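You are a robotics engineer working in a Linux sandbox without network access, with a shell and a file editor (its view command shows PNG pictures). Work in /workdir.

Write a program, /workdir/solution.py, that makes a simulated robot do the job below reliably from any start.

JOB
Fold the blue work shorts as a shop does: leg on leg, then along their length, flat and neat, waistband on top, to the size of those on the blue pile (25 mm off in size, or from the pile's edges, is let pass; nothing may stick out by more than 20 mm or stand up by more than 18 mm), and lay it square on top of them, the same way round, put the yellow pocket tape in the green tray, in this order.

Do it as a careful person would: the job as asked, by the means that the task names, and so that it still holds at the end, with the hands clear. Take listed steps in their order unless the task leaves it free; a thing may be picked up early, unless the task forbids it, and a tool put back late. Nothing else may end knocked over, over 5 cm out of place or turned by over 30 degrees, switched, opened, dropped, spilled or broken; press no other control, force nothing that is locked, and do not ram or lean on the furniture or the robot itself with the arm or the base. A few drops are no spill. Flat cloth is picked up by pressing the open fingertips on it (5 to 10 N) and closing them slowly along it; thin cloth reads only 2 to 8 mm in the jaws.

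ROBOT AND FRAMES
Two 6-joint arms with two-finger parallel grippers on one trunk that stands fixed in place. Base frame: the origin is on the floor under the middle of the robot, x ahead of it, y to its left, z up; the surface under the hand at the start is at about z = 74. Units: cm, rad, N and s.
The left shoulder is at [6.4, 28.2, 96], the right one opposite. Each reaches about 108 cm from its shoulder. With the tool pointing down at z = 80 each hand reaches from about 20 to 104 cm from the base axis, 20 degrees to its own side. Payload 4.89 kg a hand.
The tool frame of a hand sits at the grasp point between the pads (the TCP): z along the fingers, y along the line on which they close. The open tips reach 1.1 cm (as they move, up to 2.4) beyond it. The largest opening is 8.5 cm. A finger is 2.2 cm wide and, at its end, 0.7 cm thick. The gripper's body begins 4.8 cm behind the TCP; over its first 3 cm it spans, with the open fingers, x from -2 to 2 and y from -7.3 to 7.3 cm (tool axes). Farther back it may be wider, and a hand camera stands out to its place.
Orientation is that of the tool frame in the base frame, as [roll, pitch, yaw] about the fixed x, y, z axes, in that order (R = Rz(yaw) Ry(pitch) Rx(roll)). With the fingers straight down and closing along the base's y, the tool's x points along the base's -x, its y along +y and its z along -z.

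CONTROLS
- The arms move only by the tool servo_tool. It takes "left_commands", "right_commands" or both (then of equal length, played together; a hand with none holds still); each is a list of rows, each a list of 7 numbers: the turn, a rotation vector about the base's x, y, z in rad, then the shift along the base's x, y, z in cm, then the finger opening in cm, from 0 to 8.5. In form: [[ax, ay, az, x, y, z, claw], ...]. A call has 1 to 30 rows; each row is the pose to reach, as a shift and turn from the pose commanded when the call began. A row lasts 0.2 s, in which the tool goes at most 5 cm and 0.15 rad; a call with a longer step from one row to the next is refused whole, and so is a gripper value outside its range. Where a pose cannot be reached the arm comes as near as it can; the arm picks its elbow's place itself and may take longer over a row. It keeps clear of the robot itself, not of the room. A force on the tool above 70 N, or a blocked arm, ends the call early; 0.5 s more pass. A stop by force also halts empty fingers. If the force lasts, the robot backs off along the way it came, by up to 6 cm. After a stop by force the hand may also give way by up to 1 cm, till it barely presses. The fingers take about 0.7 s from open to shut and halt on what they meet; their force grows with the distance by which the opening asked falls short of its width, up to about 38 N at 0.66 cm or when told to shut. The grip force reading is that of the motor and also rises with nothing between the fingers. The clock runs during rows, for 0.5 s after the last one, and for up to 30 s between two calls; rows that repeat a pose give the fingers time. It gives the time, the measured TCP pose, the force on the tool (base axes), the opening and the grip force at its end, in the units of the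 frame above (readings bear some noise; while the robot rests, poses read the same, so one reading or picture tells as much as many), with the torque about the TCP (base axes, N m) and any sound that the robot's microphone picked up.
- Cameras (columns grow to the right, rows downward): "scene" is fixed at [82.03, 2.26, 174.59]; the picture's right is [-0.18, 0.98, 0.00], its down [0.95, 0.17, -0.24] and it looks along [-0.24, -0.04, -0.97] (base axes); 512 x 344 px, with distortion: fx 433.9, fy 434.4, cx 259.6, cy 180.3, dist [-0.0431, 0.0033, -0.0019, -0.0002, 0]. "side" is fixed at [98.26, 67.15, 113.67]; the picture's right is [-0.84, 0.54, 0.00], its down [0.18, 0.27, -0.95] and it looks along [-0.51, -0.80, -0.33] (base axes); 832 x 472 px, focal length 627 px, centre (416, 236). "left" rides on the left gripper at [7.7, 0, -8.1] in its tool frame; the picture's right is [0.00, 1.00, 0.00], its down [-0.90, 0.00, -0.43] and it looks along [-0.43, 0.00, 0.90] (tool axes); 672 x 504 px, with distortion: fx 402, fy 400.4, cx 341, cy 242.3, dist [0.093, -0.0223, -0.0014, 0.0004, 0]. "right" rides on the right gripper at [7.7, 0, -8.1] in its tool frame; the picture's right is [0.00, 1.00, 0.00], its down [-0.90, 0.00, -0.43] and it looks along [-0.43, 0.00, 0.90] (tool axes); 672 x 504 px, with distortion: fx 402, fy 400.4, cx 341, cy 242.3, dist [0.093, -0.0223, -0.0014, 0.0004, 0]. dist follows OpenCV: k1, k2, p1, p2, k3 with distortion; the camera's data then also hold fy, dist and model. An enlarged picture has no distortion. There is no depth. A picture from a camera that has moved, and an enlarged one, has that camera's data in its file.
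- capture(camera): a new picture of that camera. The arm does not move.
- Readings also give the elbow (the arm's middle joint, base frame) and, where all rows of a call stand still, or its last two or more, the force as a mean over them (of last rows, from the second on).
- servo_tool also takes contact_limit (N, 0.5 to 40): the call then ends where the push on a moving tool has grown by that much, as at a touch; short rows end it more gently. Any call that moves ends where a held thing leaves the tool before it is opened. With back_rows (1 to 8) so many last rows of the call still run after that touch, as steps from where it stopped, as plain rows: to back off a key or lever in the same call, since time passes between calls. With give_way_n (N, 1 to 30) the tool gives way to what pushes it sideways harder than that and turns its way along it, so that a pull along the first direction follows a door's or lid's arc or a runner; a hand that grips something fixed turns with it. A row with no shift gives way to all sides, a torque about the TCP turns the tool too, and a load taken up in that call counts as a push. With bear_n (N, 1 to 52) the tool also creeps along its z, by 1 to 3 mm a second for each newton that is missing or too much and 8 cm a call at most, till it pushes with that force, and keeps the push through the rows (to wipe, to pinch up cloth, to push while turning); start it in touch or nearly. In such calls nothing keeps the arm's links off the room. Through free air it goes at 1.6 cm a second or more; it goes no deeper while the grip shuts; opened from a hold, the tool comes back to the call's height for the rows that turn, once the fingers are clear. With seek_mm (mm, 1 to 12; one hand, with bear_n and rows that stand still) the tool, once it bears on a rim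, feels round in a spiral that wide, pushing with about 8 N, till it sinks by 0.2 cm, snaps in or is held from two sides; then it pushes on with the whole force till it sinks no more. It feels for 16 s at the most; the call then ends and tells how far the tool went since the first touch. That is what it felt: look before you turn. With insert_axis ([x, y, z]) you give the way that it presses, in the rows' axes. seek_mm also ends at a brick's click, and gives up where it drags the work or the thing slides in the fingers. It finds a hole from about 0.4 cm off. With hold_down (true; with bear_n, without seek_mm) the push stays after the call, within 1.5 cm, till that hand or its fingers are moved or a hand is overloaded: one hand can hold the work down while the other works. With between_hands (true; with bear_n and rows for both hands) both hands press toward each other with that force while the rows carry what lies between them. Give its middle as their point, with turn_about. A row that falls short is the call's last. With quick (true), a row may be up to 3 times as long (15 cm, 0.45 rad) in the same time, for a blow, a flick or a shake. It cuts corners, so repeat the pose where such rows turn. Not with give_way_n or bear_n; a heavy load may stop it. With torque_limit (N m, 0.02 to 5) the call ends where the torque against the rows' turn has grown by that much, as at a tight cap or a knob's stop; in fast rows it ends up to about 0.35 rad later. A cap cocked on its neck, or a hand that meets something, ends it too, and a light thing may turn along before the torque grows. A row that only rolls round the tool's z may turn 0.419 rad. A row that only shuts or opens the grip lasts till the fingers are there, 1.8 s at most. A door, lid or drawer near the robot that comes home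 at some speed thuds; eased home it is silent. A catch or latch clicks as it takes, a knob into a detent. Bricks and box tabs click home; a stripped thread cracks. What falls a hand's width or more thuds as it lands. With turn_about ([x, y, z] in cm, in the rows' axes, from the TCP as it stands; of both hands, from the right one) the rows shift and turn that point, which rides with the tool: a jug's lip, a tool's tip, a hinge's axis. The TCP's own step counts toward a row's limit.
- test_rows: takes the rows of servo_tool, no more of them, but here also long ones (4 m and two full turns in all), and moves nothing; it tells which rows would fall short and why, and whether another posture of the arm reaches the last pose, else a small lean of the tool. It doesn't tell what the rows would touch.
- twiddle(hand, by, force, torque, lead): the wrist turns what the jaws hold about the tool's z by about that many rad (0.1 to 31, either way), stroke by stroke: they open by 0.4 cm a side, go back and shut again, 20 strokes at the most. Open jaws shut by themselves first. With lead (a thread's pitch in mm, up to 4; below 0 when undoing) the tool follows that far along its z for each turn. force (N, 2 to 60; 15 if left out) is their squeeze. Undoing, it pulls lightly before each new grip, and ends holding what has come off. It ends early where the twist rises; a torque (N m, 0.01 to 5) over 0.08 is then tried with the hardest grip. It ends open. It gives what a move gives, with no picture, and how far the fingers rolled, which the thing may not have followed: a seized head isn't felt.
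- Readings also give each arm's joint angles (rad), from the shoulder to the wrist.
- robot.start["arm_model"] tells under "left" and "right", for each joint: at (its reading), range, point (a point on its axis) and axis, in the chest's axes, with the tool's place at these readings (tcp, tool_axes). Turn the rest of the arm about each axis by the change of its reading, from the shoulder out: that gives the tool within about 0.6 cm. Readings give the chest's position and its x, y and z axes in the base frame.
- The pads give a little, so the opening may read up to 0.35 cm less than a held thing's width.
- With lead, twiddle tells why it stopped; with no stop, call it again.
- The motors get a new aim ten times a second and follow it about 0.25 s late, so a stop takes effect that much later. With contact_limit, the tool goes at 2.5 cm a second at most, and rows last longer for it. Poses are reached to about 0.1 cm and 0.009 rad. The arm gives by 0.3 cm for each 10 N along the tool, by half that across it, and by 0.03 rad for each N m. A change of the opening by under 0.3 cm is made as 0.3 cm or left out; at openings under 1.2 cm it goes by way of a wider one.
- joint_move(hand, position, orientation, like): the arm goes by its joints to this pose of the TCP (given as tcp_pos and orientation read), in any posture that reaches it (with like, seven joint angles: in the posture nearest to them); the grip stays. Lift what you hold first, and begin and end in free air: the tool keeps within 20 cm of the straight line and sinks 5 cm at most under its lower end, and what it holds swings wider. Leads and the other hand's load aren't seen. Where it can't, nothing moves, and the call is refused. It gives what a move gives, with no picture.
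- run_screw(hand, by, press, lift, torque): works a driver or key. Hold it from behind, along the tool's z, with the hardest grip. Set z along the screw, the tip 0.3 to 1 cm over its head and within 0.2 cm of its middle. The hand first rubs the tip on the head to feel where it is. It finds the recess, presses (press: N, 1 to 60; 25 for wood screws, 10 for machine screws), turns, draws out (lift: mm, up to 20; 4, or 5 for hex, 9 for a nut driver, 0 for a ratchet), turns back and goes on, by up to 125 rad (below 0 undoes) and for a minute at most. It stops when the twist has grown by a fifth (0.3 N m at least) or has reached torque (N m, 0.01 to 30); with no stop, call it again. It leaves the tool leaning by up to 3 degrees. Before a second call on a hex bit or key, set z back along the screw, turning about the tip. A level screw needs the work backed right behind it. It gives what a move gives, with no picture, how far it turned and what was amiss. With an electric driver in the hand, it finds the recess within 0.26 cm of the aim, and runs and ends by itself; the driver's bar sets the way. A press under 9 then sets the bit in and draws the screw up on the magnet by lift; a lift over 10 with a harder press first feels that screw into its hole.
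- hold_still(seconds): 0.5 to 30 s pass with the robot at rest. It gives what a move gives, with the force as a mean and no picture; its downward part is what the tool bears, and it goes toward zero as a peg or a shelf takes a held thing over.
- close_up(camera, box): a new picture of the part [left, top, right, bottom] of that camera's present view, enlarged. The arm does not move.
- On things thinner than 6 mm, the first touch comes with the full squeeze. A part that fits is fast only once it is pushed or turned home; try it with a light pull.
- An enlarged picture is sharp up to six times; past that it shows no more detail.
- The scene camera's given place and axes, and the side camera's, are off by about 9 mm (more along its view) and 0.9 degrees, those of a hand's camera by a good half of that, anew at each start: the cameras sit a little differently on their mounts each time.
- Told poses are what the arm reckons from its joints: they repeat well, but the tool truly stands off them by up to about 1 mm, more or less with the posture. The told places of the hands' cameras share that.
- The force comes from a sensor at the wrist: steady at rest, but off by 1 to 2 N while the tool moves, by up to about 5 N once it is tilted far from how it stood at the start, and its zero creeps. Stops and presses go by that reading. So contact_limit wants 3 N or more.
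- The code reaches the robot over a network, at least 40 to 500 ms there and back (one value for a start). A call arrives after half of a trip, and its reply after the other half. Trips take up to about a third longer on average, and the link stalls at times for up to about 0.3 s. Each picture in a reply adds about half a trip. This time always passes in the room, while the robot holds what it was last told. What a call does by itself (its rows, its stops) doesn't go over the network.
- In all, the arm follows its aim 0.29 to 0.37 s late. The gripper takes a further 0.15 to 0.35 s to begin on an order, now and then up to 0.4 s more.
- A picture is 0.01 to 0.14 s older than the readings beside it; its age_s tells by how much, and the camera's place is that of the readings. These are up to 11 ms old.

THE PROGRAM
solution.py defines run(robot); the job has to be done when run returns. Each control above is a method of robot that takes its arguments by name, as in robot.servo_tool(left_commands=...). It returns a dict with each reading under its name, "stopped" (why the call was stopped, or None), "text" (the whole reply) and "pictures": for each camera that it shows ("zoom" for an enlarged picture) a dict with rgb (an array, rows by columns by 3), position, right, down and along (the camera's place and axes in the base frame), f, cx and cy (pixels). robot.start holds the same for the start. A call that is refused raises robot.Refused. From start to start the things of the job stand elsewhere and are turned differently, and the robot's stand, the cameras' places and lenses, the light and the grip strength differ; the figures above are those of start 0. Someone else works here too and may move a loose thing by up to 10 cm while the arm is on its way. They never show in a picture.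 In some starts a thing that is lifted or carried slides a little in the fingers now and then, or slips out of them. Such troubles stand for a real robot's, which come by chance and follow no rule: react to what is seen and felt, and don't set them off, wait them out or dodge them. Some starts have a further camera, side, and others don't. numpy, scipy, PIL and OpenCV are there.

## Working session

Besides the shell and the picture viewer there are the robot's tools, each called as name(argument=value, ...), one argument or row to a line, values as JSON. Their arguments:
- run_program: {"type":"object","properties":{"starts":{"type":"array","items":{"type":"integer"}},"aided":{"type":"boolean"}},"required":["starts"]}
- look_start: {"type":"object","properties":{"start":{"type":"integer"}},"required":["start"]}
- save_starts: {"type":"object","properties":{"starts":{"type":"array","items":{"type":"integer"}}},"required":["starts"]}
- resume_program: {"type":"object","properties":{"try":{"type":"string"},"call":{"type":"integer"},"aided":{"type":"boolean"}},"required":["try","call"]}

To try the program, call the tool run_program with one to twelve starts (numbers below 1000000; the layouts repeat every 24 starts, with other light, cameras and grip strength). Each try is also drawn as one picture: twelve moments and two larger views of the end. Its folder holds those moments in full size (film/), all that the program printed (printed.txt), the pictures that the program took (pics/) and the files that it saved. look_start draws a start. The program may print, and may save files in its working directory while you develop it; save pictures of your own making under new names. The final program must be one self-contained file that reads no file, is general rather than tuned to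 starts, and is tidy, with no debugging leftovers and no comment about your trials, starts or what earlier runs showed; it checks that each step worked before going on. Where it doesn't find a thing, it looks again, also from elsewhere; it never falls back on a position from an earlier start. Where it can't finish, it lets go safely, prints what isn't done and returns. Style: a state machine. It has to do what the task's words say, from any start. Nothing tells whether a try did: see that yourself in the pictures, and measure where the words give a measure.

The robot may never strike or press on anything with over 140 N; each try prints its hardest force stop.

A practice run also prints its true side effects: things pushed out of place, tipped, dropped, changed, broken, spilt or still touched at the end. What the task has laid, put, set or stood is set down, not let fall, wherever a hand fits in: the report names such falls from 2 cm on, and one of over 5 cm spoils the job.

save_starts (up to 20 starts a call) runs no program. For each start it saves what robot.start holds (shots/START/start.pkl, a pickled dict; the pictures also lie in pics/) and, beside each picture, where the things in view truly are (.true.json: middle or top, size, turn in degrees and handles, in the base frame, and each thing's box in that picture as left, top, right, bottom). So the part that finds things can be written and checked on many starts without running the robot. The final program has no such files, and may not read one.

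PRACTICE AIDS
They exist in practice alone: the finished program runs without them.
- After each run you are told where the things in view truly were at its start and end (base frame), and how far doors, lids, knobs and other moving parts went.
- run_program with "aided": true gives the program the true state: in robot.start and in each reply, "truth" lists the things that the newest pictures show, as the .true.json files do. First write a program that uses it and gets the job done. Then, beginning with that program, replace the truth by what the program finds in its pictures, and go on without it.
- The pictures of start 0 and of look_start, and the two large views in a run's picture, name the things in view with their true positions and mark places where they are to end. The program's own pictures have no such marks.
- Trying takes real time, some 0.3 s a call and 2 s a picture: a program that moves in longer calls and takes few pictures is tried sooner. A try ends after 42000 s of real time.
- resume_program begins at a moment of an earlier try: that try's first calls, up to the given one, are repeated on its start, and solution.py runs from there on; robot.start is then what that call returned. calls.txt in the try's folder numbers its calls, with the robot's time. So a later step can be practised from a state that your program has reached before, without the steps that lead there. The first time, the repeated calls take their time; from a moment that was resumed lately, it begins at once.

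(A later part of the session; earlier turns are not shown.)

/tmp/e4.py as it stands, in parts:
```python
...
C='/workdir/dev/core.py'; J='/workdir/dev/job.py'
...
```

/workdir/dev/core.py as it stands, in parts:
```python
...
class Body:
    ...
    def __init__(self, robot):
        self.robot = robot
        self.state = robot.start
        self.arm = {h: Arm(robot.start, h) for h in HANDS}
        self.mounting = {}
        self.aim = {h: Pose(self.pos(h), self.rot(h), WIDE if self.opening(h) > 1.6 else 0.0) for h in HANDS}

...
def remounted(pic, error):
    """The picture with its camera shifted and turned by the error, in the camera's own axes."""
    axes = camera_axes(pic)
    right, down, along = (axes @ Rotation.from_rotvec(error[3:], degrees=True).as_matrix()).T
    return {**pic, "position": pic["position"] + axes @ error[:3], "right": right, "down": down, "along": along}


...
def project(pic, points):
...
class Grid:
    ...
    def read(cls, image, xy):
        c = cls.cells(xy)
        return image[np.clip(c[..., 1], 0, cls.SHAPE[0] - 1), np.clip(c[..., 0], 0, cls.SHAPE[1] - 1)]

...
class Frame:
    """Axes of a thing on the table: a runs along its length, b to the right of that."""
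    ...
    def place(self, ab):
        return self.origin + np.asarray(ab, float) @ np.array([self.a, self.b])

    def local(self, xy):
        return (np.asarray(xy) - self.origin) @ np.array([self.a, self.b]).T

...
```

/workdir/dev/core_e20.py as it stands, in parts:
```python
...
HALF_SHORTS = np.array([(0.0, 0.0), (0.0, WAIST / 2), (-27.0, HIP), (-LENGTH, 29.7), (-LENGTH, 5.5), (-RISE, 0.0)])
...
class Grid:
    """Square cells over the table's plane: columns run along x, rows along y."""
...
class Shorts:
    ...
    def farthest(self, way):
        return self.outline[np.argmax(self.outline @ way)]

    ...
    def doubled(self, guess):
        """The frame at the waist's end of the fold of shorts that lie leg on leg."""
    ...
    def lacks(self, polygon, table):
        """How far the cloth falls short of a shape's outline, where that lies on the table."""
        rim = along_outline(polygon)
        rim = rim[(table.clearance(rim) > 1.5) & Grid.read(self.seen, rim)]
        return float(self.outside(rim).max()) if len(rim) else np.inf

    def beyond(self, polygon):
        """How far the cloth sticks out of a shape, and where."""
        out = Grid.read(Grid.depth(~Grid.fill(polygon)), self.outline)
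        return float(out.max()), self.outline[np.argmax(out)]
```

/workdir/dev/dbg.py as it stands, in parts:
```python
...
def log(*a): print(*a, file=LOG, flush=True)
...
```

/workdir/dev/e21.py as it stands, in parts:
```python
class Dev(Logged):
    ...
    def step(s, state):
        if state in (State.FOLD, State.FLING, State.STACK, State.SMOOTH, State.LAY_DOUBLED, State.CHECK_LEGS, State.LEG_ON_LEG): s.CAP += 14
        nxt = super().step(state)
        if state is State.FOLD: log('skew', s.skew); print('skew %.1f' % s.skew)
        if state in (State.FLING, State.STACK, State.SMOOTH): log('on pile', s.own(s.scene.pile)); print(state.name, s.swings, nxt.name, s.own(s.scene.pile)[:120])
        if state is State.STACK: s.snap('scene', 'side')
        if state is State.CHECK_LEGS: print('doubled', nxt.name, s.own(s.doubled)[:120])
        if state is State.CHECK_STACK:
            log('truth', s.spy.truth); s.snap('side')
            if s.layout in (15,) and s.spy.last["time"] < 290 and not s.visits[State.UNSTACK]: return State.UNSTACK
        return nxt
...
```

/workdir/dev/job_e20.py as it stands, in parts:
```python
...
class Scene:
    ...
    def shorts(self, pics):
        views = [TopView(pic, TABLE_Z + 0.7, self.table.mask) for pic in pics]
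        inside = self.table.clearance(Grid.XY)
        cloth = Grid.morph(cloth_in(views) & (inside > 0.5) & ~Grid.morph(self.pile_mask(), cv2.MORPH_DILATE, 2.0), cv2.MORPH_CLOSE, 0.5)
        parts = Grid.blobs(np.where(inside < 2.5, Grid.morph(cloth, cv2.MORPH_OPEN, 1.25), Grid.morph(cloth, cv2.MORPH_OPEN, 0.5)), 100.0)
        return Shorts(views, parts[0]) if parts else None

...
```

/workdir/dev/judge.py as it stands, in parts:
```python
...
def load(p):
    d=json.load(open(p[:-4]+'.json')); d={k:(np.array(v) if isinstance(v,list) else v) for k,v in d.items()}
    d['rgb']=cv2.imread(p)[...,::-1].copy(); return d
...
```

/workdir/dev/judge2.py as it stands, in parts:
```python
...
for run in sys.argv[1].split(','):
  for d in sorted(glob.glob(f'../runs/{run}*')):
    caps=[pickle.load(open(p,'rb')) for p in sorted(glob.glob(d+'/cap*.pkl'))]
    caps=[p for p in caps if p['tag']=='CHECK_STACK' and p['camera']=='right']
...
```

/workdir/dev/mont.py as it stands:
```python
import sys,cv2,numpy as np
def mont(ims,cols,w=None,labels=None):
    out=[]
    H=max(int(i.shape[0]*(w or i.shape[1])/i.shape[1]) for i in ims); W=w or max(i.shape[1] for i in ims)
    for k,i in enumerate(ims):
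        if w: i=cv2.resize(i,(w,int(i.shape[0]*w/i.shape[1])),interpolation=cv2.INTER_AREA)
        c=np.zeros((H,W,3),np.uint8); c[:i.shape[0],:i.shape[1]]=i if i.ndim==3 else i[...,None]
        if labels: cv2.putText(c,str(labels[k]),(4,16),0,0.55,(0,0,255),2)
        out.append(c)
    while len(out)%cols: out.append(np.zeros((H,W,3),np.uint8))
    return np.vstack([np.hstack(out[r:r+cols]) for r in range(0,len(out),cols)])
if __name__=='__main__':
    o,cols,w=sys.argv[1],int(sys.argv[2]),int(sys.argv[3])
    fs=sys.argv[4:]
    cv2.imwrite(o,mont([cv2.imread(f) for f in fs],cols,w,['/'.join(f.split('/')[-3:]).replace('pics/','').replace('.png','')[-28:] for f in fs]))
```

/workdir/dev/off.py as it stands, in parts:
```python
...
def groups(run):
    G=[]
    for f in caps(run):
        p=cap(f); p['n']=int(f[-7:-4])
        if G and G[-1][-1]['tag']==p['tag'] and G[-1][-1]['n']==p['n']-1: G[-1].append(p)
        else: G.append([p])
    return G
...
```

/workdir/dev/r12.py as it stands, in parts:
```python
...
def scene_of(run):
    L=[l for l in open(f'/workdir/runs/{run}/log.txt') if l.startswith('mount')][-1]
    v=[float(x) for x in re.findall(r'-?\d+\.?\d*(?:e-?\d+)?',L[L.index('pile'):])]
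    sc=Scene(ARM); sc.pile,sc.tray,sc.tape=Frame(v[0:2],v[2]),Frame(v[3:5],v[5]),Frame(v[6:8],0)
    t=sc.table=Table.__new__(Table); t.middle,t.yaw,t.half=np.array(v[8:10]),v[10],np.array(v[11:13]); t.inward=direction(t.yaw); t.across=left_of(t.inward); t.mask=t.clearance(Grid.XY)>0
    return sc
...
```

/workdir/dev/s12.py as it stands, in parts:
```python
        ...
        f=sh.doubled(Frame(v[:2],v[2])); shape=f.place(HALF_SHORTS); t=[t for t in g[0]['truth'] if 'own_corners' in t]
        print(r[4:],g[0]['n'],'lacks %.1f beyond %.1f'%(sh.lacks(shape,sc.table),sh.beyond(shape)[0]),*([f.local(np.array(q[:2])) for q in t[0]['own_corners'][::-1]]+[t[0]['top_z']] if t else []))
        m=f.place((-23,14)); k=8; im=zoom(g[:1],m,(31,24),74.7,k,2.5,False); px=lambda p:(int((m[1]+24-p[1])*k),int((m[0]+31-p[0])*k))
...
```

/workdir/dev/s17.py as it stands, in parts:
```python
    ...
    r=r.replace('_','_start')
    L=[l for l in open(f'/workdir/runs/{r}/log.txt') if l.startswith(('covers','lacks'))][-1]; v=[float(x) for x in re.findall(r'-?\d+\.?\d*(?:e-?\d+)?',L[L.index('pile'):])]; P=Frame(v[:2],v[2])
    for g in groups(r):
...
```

View /tmp/a.png

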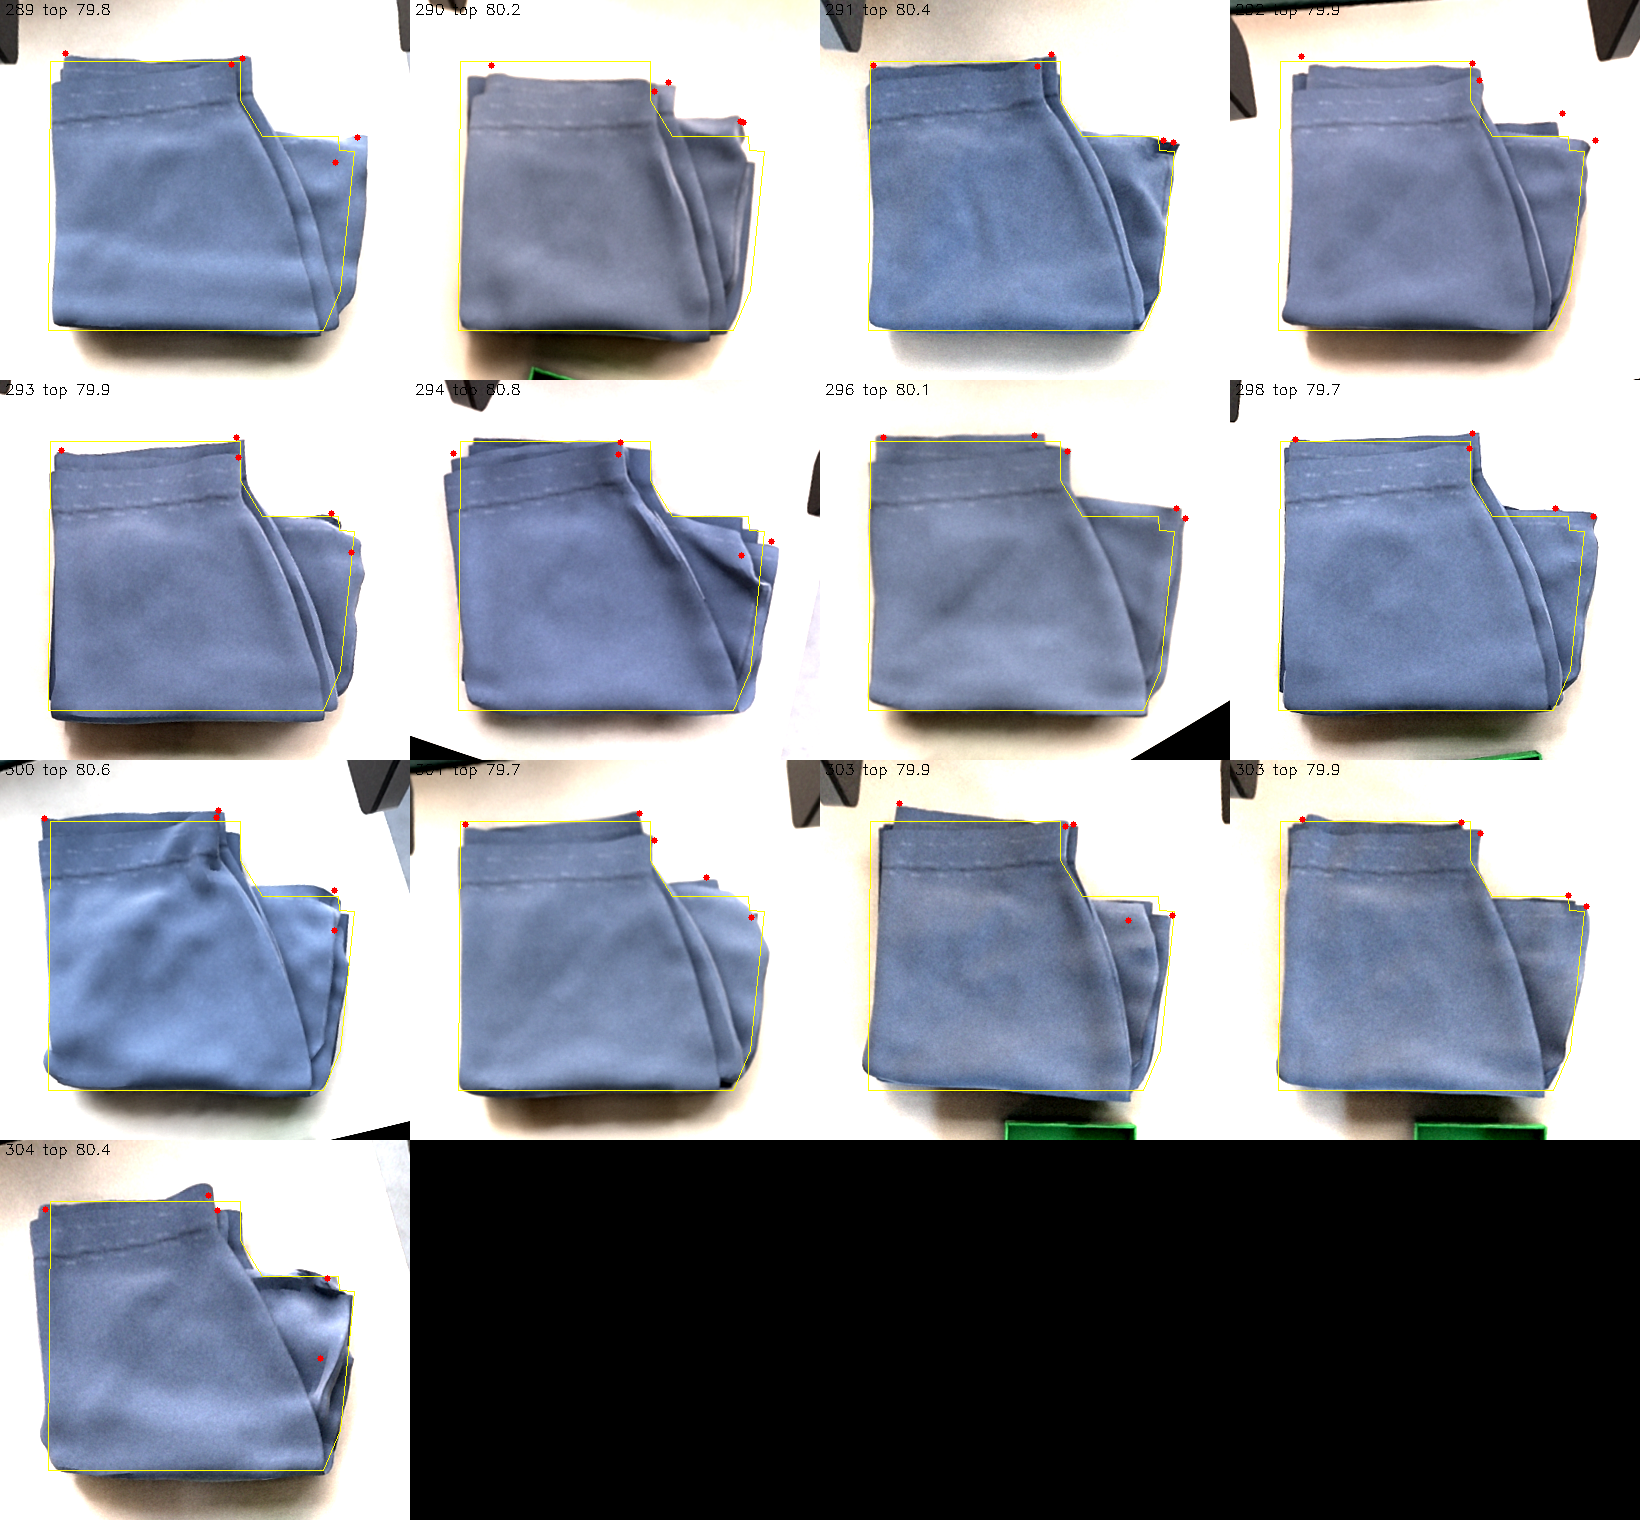

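```bash
cd /workdir/dev; cat s25.py s27.py r15.py | cut -c1-260; grep -H "^lacks" ../runs/025_*/log.txt | cut -c17-110
```

```text
"""final stack against the true pile rectangle"""
import sys,glob,numpy as np
for d in sorted(sum([glob.glob(f'/workdir/runs/{r}_*') for r in sys.argv[1].split(',')],[])):
    T=[l for l in open(d+'/log.txt') if l.startswith('truth')]
    if not T: continue
    t=eval(T[-1][6:]); s=[x for x in t if 'own_corners' in x]; p=[x for x in t if x['name'].startswith('folded')]
    if not s or not p: print(d[-12:],'hidden'); continue
    s=s[0]; p=max(p,key=lambda x:x['centre'][2]); y=np.radians(p['yaw']); b=np.array([np.cos(y),np.sin(y)]); a=np.array([-b[1],b[0]])
    L=lambda q:(np.array(q)[...,:2]-p['centre'][:2])@np.array([a,b]).T
    q=np.vstack([L(s['corners']),L(s['own_corners']),L([s['neck']])]); h=np.array(p['size'][1::-1])/2
    print(d[-12:],'pile z',p['centre'][2],'near %.1f far %.1f left %.1f right %.1f'%(-q[:,0].min()-h[0],q[:,0].max()-h[0],-q[:,1].min()-h[1],q[:,1].max()-h[1]),'size diff',np.round(np.ptp(q,axis=0)-2*h,1),'top',s['top_z'],'centre',np.round(L(s['centre']),1))
"""each look after a spread: seam in the lay's frame, the tests, the verdict"""
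import sys,glob,re
sys.path.insert(0,'/workdir/dev')
from core import *
for d in sorted(sum([glob.glob(f'/workdir/runs/{r}_*') for r in sys.argv[1].split(',')],[])):
    L=open(d+'/log.txt').read().split('\n'); k=0
    for i,l in enumerate(L):
        if l.startswith('area') and 'lay None' not in l and 'seam None' not in l:
            q=eval(l[l.index('seam')+5:l.index(' lay ')].replace('array','np.array')); lay=eval(l[l.index(' lay ')+5:].replace('array','np.array')); f=Frame(*lay[:2]); k+=1
            nxt=next(x for x in L[i:] if x.startswith('=='))[3:]
            if k>1: print(d[-12:],k,'lay',lay[0],'%.0f'%lay[1],'span %.0f'%dist(*lay[2]),'waist',np.round(f.local(q[0]),1),'crotch',np.round(f.local(q[2]),1),'yaw %.0f'%(q[1]-lay[1]),'rise %.1f'%q[3],q[4],'band %.1f'%q[6],'notch %.1f'%lay[3],nxt)
from r12 import *
ims=[]
for r in sys.argv[1].split(','):
    L=[l for l in open(f'/workdir/runs/{r}/log.txt') if l.startswith(('covers','lacks'))][-1]; v=[float(x) for x in re.findall(r'-?\d+\.?\d*',L[L.index('pile'):])]; P=Frame(v[:2],v[2])
    for g in groups(r):
        if g[0]['tag'] not in ('CHECK_STACK','end','pat','PRESS'): continue
        for p in g:
            if p['camera']!='right': continue
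            k=11; A,B=np.meshgrid(33-np.arange(40*k)/k,-6+np.arange(42*k)/k,indexing='ij'); XY=P.place(np.dstack([A,B]))
            pix,d=project(p,np.dstack([XY,np.full(A.shape,78.0)])); im=cv2.remap(p['rgb'],pix,None,cv2.INTER_CUBIC)
            im=np.ascontiguousarray((255*(1-np.exp(-2.5*im/255.))/(1-np.exp(-2.5))).astype(np.uint8)[...,::-1])
            cv2.polylines(im,[np.int32([( (b+6)*k,(33-a)*k) for a,b in PILE_OUTLINE])],True,(0,255,0),1)
            cv2.putText(im,'%s %s #%d'%(r[4:],g[0]['tag'],p['n']),(30,im.shape[0]-8),0,0.5,(0,0,255),1); ims.append(im)
cv2.imwrite('/tmp/a.png',mont(ims,4,462))
t289/log.txt:lacks 1.1258070468902588 beyond (2.196899890899658, array([ 63.8, -11.8])) pile [
t290/log.txt:lacks 1.5241678953170776 beyond (0.75, array([97., 15.])) pile [ 76.1 -11.4] 16.7
t291/log.txt:lacks 3.2024426460266113 beyond (4.094574451446533, array([55.8, -8.2])) pile [ 7
t291/log.txt:lacks 2.0726823806762695 beyond (2.0, array([58.5, -5.5])) pile [ 72.2 -18.9] -0.
t292/log.txt:lacks 1.593595266342163 beyond (1.848449945449829, array([63.2,  1. ])) pile [78.
t293/log.txt:lacks 1.6263082027435303 beyond (1.8976749181747437, array([71.8, -8. ])) pile [ 
t294/log.txt:lacks 1.64859938621521 beyond (4.496124267578125, array([48.2, -2.2])) pile [ 42.
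t294/log.txt:lacks 3.0331740379333496 beyond (3.6968994140625, array([43.8,  0.5])) pile [ 42.
t296/log.txt:lacks 1.845560073852539 beyond (0.8992249965667725, array([102. ,  -5.8])) pile [
t298/log.txt:lacks 1.1512773036956787 beyond (2.147675037384033, array([68.5, -8.5])) pile [ 7
t300/log.txt:lacks 2.0547549724578857 beyond (4.496124267578125, array([58., -8.])) pile [ 73.
t300/log.txt:lacks 2.147702217102051 beyond (1.75, array([98.2, 13.2])) pile [ 73.9 -18.1] -18
t301/log.txt:lacks 2.094055652618408 beyond (2.897675037384033, array([62.8, -7.5])) pile [ 73
t303/log.txt:lacks 2.049441337585449 beyond (1.598449945449829, array([58.5, 20.2])) pile [ 68
t303/log.txt:lacks 1.285379409790039 beyond (1.7992249727249146, array([62.8, -6. ])) pile [ 6
t304/log.txt:lacks 1.616443395614624 beyond (3.795349597930908, array([ 62.5, -14.8])) pile [ 
t304/log.txt:lacks 2.186879873275757 beyond (2.049224853515625, array([ 59.8, -10.8])) pile [ 
```

```bash
cd /workdir/dev; python3 s25.py 025 | cut -c1-220
```

```text
025_start289 pile z 76.4 near -0.7 far 0.2 left -0.7 right 0.4 size diff [-0.5 -0.3] top 79.8 centre [-1.6 -1.4]
025_start290 pile z 76.4 near -0.1 far -1.0 left -0.5 right -3.0 size diff [-1.1 -3.5] top 80.2 centre [-1.8 -2.2]
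025_start291 pile z 76.4 near 0.1 far 0.1 left 0.2 right -0.1 size diff [0.2 0. ] top 80.4 centre [-1.6 -2.2]
025_start292 pile z 76.4 near -0.2 far -0.1 left -0.4 right 0.2 size diff [-0.3 -0.2] top 79.9 centre [-1.4 -1.6]
025_start293 pile z 76.4 near -0.0 far -0.3 left -0.7 right -1.2 size diff [-0.3 -2. ] top 79.9 centre [-1.9 -1.6]
025_start294 pile z 76.4 near -0.5 far -0.7 left 1.1 right 0.9 size diff [-1.3  2. ] top 80.8 centre [-1.9 -1.9]
025_start296 pile z 76.4 near 0.2 far -0.0 left -0.3 right 0.2 size diff [ 0.1 -0.1] top 80.1 centre [-1.2 -1.8]
025_start298 pile z 76.4 near -0.6 far 0.2 left -1.2 right 0.1 size diff [-0.5 -1.1] top 79.7 centre [-1.3 -1.6]
025_start300 pile z 76.4 near -0.6 far 0.4 left 0.5 right -1.9 size diff [-0.2 -1.4] top 80.6 centre [-1.2 -2.7]
025_start301 pile z 76.4 near -0.7 far 0.2 left -0.3 right -2.2 size diff [-0.5 -2.6] top 79.7 centre [-1.5 -2.1]
025_start303 pile z 76.4 near 0.6 far -0.5 left -0.6 right -0.7 size diff [ 0.1 -1.3] top 79.9 centre [-1.6 -2. ]
025_start304 pile z 76.4 near -0.8 far -0.1 left 0.7 right -2.8 size diff [-0.8 -2.1] top 80.4 centre [-2.1 -2.6]
```

View /tmp/a.png

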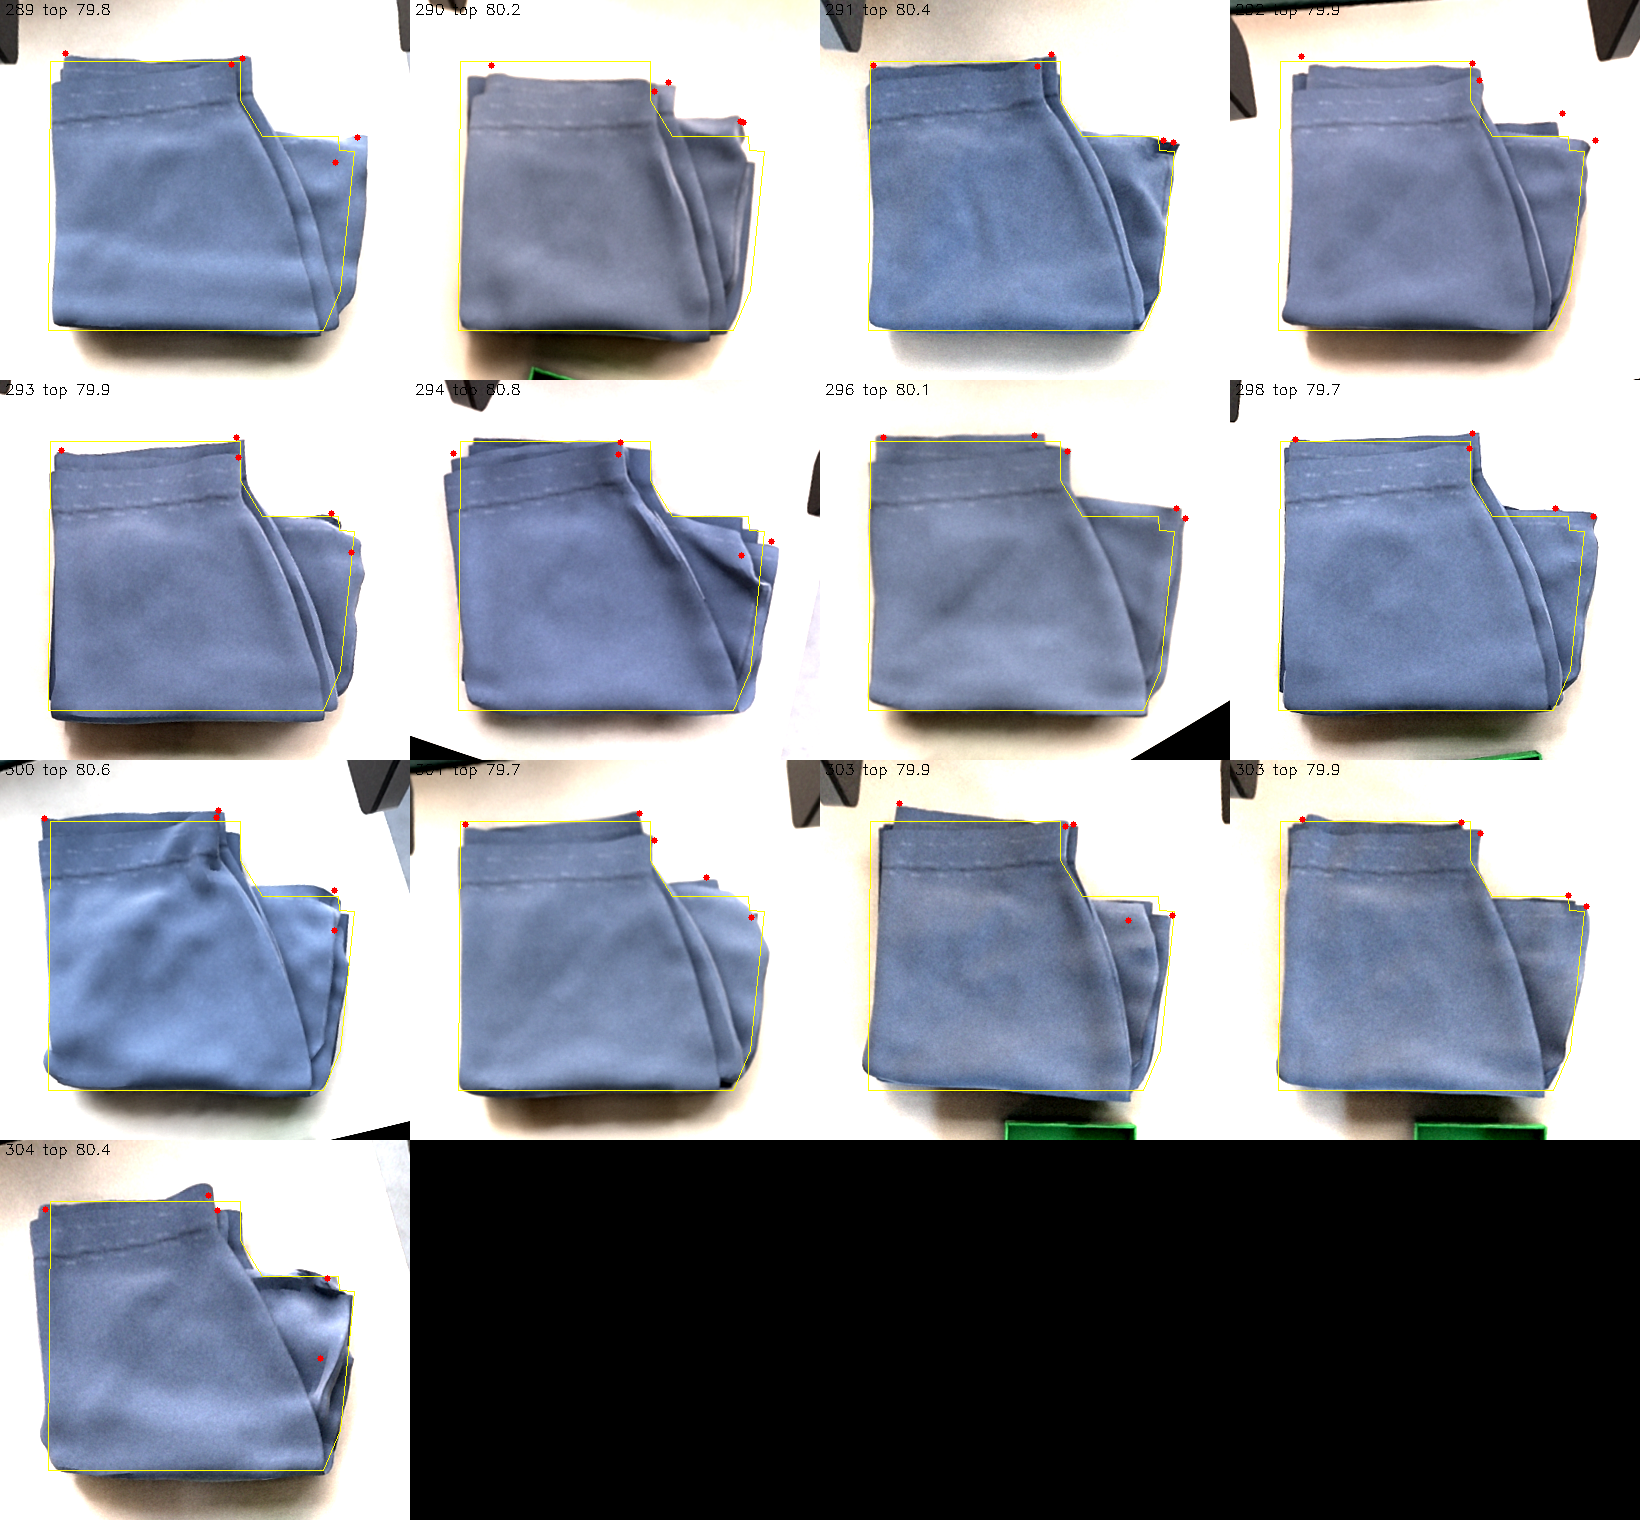

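```bash
cd /workdir/dev; cat > dbl.py <<'EOF'
"""doubled lays in their fitted frame"""
import sys,glob,pickle,re,numpy as np,cv2
import core as C
tiles=[]
for run in sys.argv[1].split(','):
  for d in sorted(glob.glob(f'../runs/{run}*')):
    caps=[pickle.load(open(p,'rb')) for p in sorted(glob.glob(d+'/cap*.pkl'))]
    caps=[p for p in caps if p['tag']=='CHECK_LEGS' and p['camera']=='left']
    L=open(d+'/log.txt').read().split('\n'); rows=[(L[i-1],l) for i,l in enumerate(L) if l.startswith('lacks')]
    for p,(l0,l1) in zip(caps,rows):
      v=[float(x) for x in re.findall(r'-?\d+\.?\d*(?:e-?\d+)?',l0)]; f=C.Frame(v[:2],v[2]); w=[float(x) for x in re.findall(r'-?\d+\.?\d*',l1)]
      p['rgb']=cv2.imdecode(p['rgb'],1); p=C.remounted(p,p['mounting']); s=[t for t in p['truth'] if 'own_corners' in t][0]
      own=np.array(s['own_corners']+[s['neck']])
      S=7; a,b=np.meshgrid(np.arange(4,-52,-1/S),np.arange(-4,36,1/S),indexing='ij')
      px,_=C.project(p,np.dstack([f.place(np.dstack([a,b])),np.full(a.shape,75.0)]))
      im=cv2.remap(p['rgb'][...,::-1],px,None,cv2.INTER_CUBIC); g=im.astype(np.float32); m=np.median(g[100:250,60:150]); im=np.uint8(np.clip(130+(g-m)*130/m*1.3,0,255))
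      q=lambda ab:np.int32(np.c_[(np.array(ab)[:,1]+4)*S,(4-np.array(ab)[:,0])*S])
      cv2.polylines(im,[q(C.HALF_SHORTS)],True,(0,200,255),1)
      for k,pt in enumerate(q(f.local(own[:,:2]))): cv2.circle(im,tuple(map(int,pt)),3,(0,0,255) if k!=1 else (0,160,0),-1)
      cv2.putText(im,f'{d[-3:]} l{w[0]:.1f} b{w[1]:.1f}',(150,14),0,0.45,(0,0,0),1); tiles.append(im)
while len(tiles)%6: tiles.append(tiles[0]*0)
cv2.imwrite('/tmp/a.png',np.vstack([np.hstack(tiles[i:i+6]) for i in range(0,len(tiles),6)]))
EOF
python3 dbl.py 025
```

```text
(no output)
```

View /tmp/a.png

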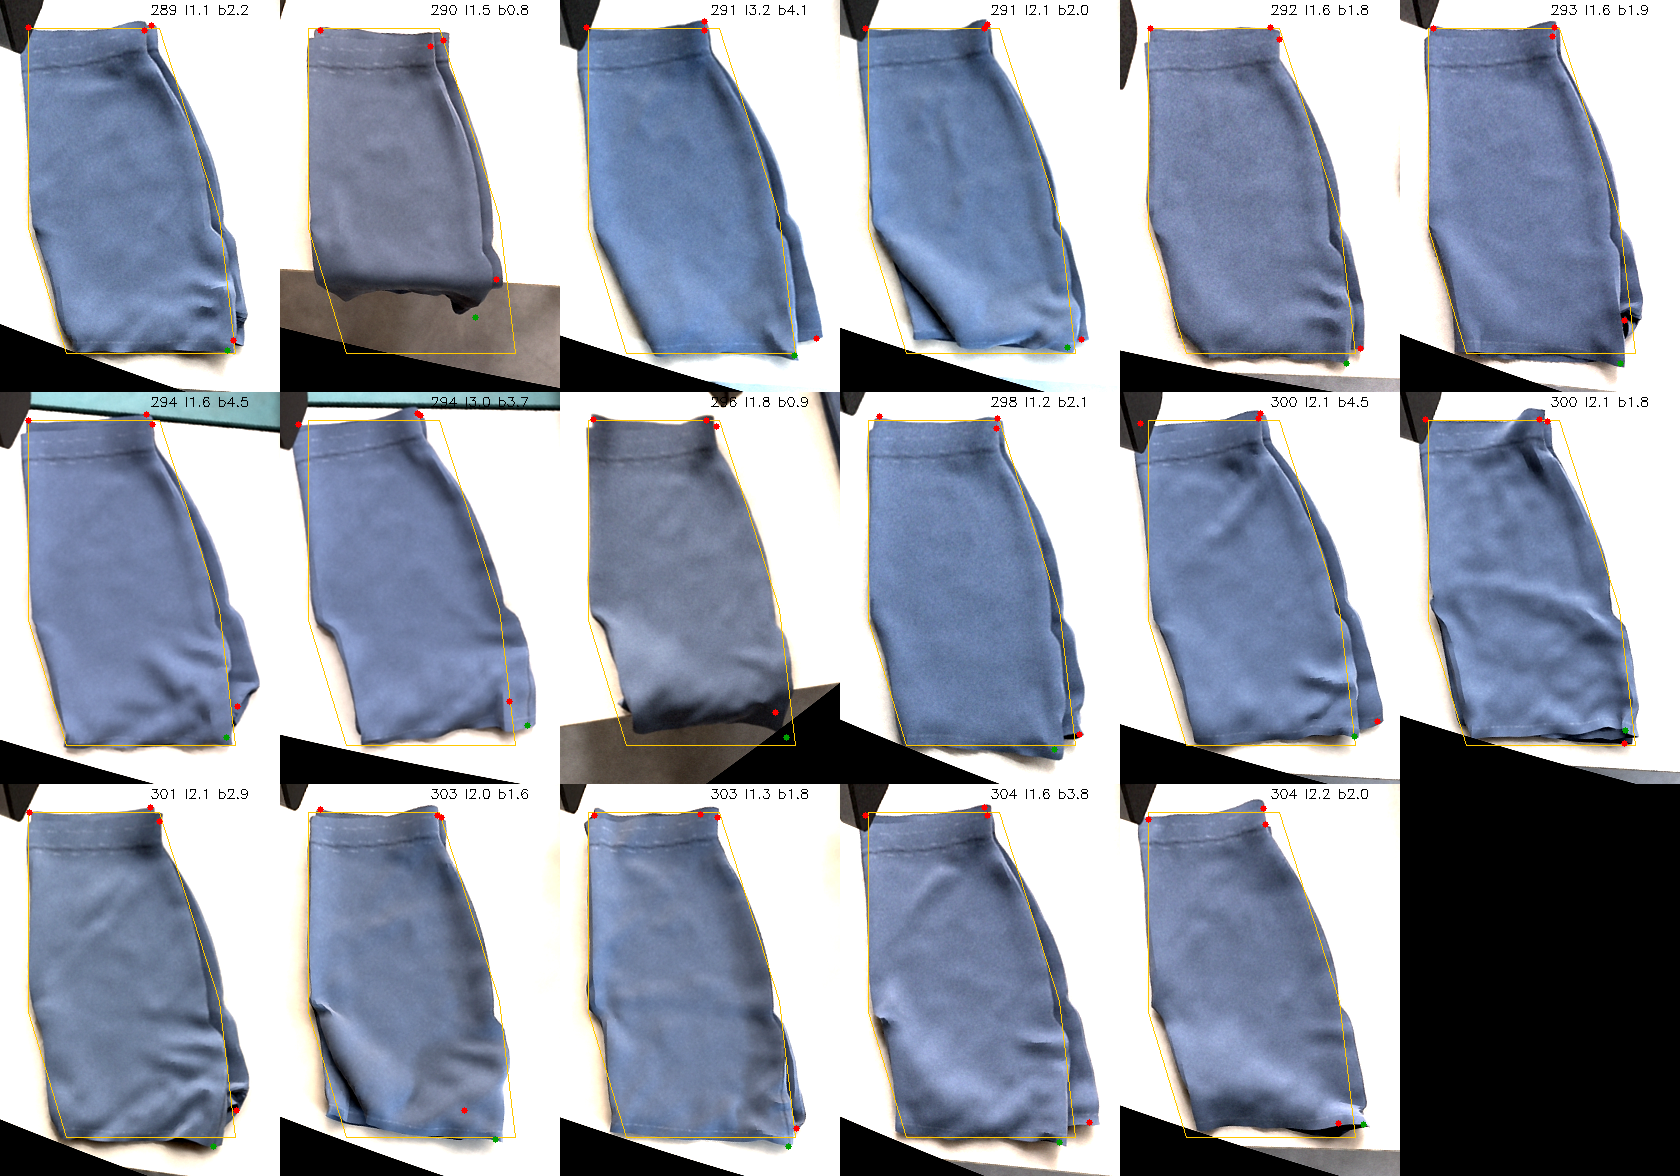

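```bash
cd /workdir/dev; cat r12.py | cut -c1-250 | head -40; grep -n "^mount\|^\[{" ../runs/025_start291/log.txt | cut -c1-400
```

```text
from off import *
import importlib.util
exec(open('/workdir/dev/job.py').read())
import ast
def scene_of(run):
    L=[l for l in open(f'/workdir/runs/{run}/log.txt') if l.startswith('mount')][-1]
    v=[float(x) for x in re.findall(r'-?\d+\.?\d*(?:e-?\d+)?',L[L.index('pile'):])]
    sc=Scene(ARM); sc.pile,sc.tray,sc.tape=Frame(v[0:2],v[2]),Frame(v[3:5],v[5]),Frame(v[6:8],0)
    t=sc.table=Table.__new__(Table); t.middle,t.yaw,t.half=np.array(v[8:10]),v[10],np.array(v[11:13]); t.inward=direction(t.yaw); t.across=left_of(t.inward); t.mask=t.clearance(Grid.XY)>0
    return sc
if __name__=='__main__':
  ims=[]
  for r in sys.argv[1].split(','):
    sc=scene_of(r)
    for g in groups(r):
        if g[0]['tag']!='TAKE_TAIL': continue
        sh=sc.shorts(g[:1]); c=(76,12); im=zoom(g[:1],c,(22,26),74.7,9,2.5)
        px=lambda p:(int((c[1]+26-p[1])*9),int((c[0]+22-p[0])*9))
        for tip,way,ang in corners(sh.mask,3.0): cv2.circle(im,px(tip),7,(255,0,255),1); cv2.putText(im,'%d'%ang,px(tip-3*way),0,0.5,(255,0,255),1)
        cv2.polylines(im,[np.array([px(p) for p in Grid.outline(sh.mask)])],True,(0,255,0),1)
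        cv2.putText(im,r,(30,im.shape[0]-8),0,0.5,(0,255,255),1); ims.append(im)
  cv2.imwrite('/tmp/a.png',mont(ims,4,468))
19:mount {'left': [0.45, -0.01, 0.3, 0.3, 0.36, 0.56], 'right': [0.21, 0.09, 0.1, 0.18, 0.22, 0.08]} pile [ 72.  -18.9] -0.30278316101578184 tray [ 55.5 -36. ] 90.0 tape [70.3 31.2] table [78.1 -6.1] 0.0 [30.8 54.8]
20:[{'name': 'yellow pocket tape', 'centre': [70.3, 31.2, 75.4], 'size': [5.0, 4.8, 2.8], 'yaw': 158.0, 'tilt': 0, 'foot_top_z': [74.0, 76.8]}, {'name': 'green tray', 'top': [55.5, -36.0, 74.4], 'size': [13.0, 7.6], 'yaw': -90.0}, {'name': 'green tray', 'centre': [55.5, -36.0, 75.2], 'size': [14.0, 8.5, 2.4], 'yaw': -90.0, 'tilt': 0, 'foot_top_z': [74.0, 76.4]}, {'name': 'folded blue work shorts',
```

```bash
cd /workdir/dev; cat off.py | cut -c1-250 | head -40; cat > dbl2.py <<'EOF'
"""doubled lays refitted with the present code"""
from r12 import *
import glob
tiles=[]
for run in sys.argv[1].split(','):
  for d in sorted(glob.glob(f'../runs/{run}*')):
    r=d.split('/')[-1]
    L=open(d+'/log.txt').read().split('\n'); plans=[l for i,l in enumerate(L) if l.startswith('doubled') and not L[i+1].startswith('lacks')]
    if not plans: continue
    sc=scene_of(r)
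    caps=[p for g in groups(r) for p in g if p['tag']=='CHECK_LEGS' and p['camera']=='left']
    for p,l0 in zip(caps,plans):
      v=[float(x) for x in re.findall(r'-?\d+\.?\d*(?:e-?\d+)?',l0)]; plan=Frame(v[:2],v[2]); sh=sc.shorts([p]); f=sh.doubled(plan)
      s=[t for t in p['truth'] if 'own_corners' in t][0]; own=np.array(s['own_corners']+[s['neck']])
      S=7; a,b=np.meshgrid(np.arange(6,-52,-1/S),np.arange(-6,34,1/S),indexing='ij'); XY=f.place(np.dstack([a,b]))
      px,_=project(p,np.dstack([XY,np.full(a.shape,74.7)]))
      im=cv2.remap(p['rgb'][...,::-1],px,None,cv2.INTER_CUBIC); g=im.astype(np.float32); m=np.median(g[100:250,60:150]); im=np.uint8(np.clip(130+(g-m)*130/m*1.3,0,255))
      im[~Grid.read(sh.seen,XY),2]=200
      q=lambda ab:np.int32(np.c_[(np.array(ab)[:,1]+6)*S,(6-np.array(ab)[:,0])*S])
      cv2.polylines(im,[q(HALF_SHORTS)],True,(0,200,255),1); cv2.polylines(im,[q(f.local(sh.outline))],True,(0,200,0),1)
      for k,pt in enumerate(q(f.local(own[:,:2]))): cv2.circle(im,tuple(map(int,pt)),3,(0,0,255) if k!=1 else (0,160,0),-1)
      shape=f.place(HALF_SHORTS); la,be=sh.lacks(shape,sc.table),sh.beyond(shape)[0]
      print(r,'plan->fit',plan.local(f.origin).round(1),'%.1f'%(f.yaw-plan.yaw),'lacks %.1f beyond %.1f'%(la,be),'bmax %.1f'%f.local(sh.farthest(f.b))[1],'C',f.local(own[4,:2]).round(1),'W',f.local(own[2:4,:2]).round(1).tolist())
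      cv2.putText(im,f'{d[-3:]} l{la:.1f} b{be:.1f}',(150,14),0,0.45,(0,0,0),1); tiles.append(im)
while len(tiles)%6: tiles.append(tiles[0]*0)
cv2.imwrite('/tmp/a.png',np.vstack([np.hstack(tiles[i:i+6]) for i in range(0,len(tiles),6)]))
EOF
python3 dbl2.py 025
```

```text
import sys,pickle,glob,re; sys.path.insert(0,'/workdir/dev')
from core import *
from mont import mont
np.set_printoptions(precision=1,suppress=True,linewidth=220)
S0=pickle.load(open('/workdir/shots/3/start.pkl','rb'))
ARM={h:Arm(S0,h) for h in HANDS}
def cap(f):
    p=pickle.load(open(f,'rb')); p['rgb']=cv2.imdecode(p['rgb'],1); s=p['state']
    if 'mounting' in p: p=remounted(p,p['mounting'])
    p['hidden']=robot_mask(p,p['camera'],{h:(ARM[h],np.array(s[h+'_tcp_pos']),Rotation.from_euler('xyz',s[h+'_orientation']).as_matrix(),s[h+'_opening']) for h in HANDS})
    return p
def caps(run): return sorted(glob.glob(f'/workdir/runs/{run}/**/cap*.pkl',recursive=True))
def show(img):
    "grid image -> robot's view (x up, y left), BGR"
    if img.ndim==2: img=np.dstack([img.astype(np.uint8)*255]*3)
    return np.ascontiguousarray(img.transpose(1,0,2)[::-1,::-1,::-1])
def poly(img,pts,col,closed=True,w=1): cv2.polylines(img,[Grid.cells(pts).reshape(-1,1,2)],closed,col,w)
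def dot(img,p,col,r=4): cv2.circle(img,tuple(int(v) for v in Grid.cells(np.asarray(p)[:2])),r,col,-1)
def ortho_of(ps,z=74.7,box=(35,125,-55,65),scale=1,own=True):
    img=np.zeros(Grid.SHAPE+(3,),np.uint8)
    for p in ps:
        v=TopView(p,z); img[v.seen]=v.rgb[v.seen]
    img=(255*(img/255.)**0.7).astype(np.uint8)
    if own:
        for t in ps[-1]['truth'] or []:
            if 'own_corners' in t:
                for k,c in enumerate(t['own_corners']+[t['neck']]): dot(img,c,[(255,0,0),(255,0,0),(0,255,0),(0,255,0),(255,255,0)][k],3)
    (c0,r0),(c1,r1)=Grid.cells((box[0],box[2])),Grid.cells((box[1],box[3]))
    return show(img[r0:r1,c0:c1])
def groups(run):
    G=[]
    for f in caps(run):
        p=cap(f); p['n']=int(f[-7:-4])
        if G and G[-1][-1]['tag']==p['tag'] and G[-1][-1]['n']==p['n']-1: G[-1].append(p)
        else: G.append([p])
    return G
def raw(p):
    im=(255*(p['rgb']/255.)**0.7).astype(np.uint8)[...,::-1]
    return np.ascontiguousarray(im[::-1,::-1] if p['camera'] in HANDS and np.array(p['down'])[2]>0.3 else im)
def zoom(p,c,half=22,z=75.0,px=18,gain=2.0,ticks=True):
025_start289 plan->fit [1.5 0.1] -1.5 lacks 1.1 beyond 2.2 bmax 31.3 C [0.1 0. ] W [[-0.3, 16.7], [0.5, 17.7]]
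025_start290 plan->fit [-0.2 -1.1] -1.1 lacks 1.5 beyond 0.8 bmax 27.6 C [-0.3  1.8] W [[-2.7, 17.6], [-1.7, 19.4]]
025_start291 plan->fit [1.6 0.5] -1.7 lacks 3.2 beyond 4.1 bmax 33.5 C [ 0.1 -0.2] W [[-0.4, 16.7], [0.9, 16.6]]
025_start291 plan->fit [ 0.7 -0.1] -1.0 lacks 2.1 beyond 2.0 bmax 31.5 C [-0.1 -0.3] W [[-0.1, 16.6], [0.5, 17.1]]
025_start292 plan->fit [ 2.3 -1.3] 2.3 lacks 1.6 beyond 1.8 bmax 30.9 C [-0.1  0.4] W [[-1.7, 18.9], [-0.0, 17.5]]
025_start293 plan->fit [ 1.2 -0.6] 1.4 lacks 1.6 beyond 1.9 bmax 30.7 C [-0.1  0.8] W [[-1.2, 17.8], [0.0, 18.1]]
025_start294 plan->fit [1.3 0. ] 0.3 lacks 1.6 beyond 4.5 bmax 33.0 C [-0.2  0.1] W [[-0.7, 17.7], [0.7, 16.9]]
025_start294 plan->fit [1.  0.6] -4.2 lacks 3.0 beyond 3.7 bmax 32.5 C [-0.7 -1.3] W [[0.8, 15.6], [0.6, 16.0]]
025_start296 plan->fit [ 1.1 -0.8] 1.2 lacks 1.8 beyond 0.9 bmax 29.0 C [0.1 0.8] W [[-0.9, 18.4], [-0.0, 16.9]]
025_start298 plan->fit [ 0.9 -1.2] 3.0 lacks 1.2 beyond 2.1 bmax 30.9 C [0.5 1.6] W [[-1.2, 18.4], [0.2, 18.5]]
025_start300 plan->fit [1.8 0.5] -1.9 lacks 2.1 beyond 4.5 bmax 33.5 C [-0.5 -1.1] W [[0.3, 15.8], [0.9, 16.1]]
025_start300 plan->fit [0.7 0.5] -1.7 lacks 2.1 beyond 1.8 bmax 30.0 C [-0.  -0.4] W [[0.1, 16.0], [-0.3, 17.0]]
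025_start301 plan->fit [ 1.2 -0.8] 2.8 lacks 2.1 beyond 2.9 bmax 31.5 C [-0.1  0.2] W [[-1.4, 18.7], [0.6, 17.5]]
025_start303 plan->fit [ 0.3 -1.1] 2.9 lacks 2.0 beyond 1.6 bmax 28.8 C [0.4 1.8] W [[-0.4, 18.5], [-0.8, 19.1]]
025_start303 plan->fit [ 1.2 -0.5] 0.1 lacks 1.3 beyond 1.8 bmax 31.0 C [-0.4  0.9] W [[-0.7, 18.5], [-0.4, 16.0]]
025_start304 plan->fit [1.7 0.1] 0.5 lacks 1.6 beyond 3.8 bmax 33.0 C [-0.5 -0.3] W [[-0.4, 17.1], [0.6, 16.6]]
025_start304 plan->fit [0.7 0.6] -3.6 lacks 2.2 beyond 2.0 bmax 31.2 C [-1.   0.1] W [[0.4, 16.6], [-1.8, 16.8]]
```

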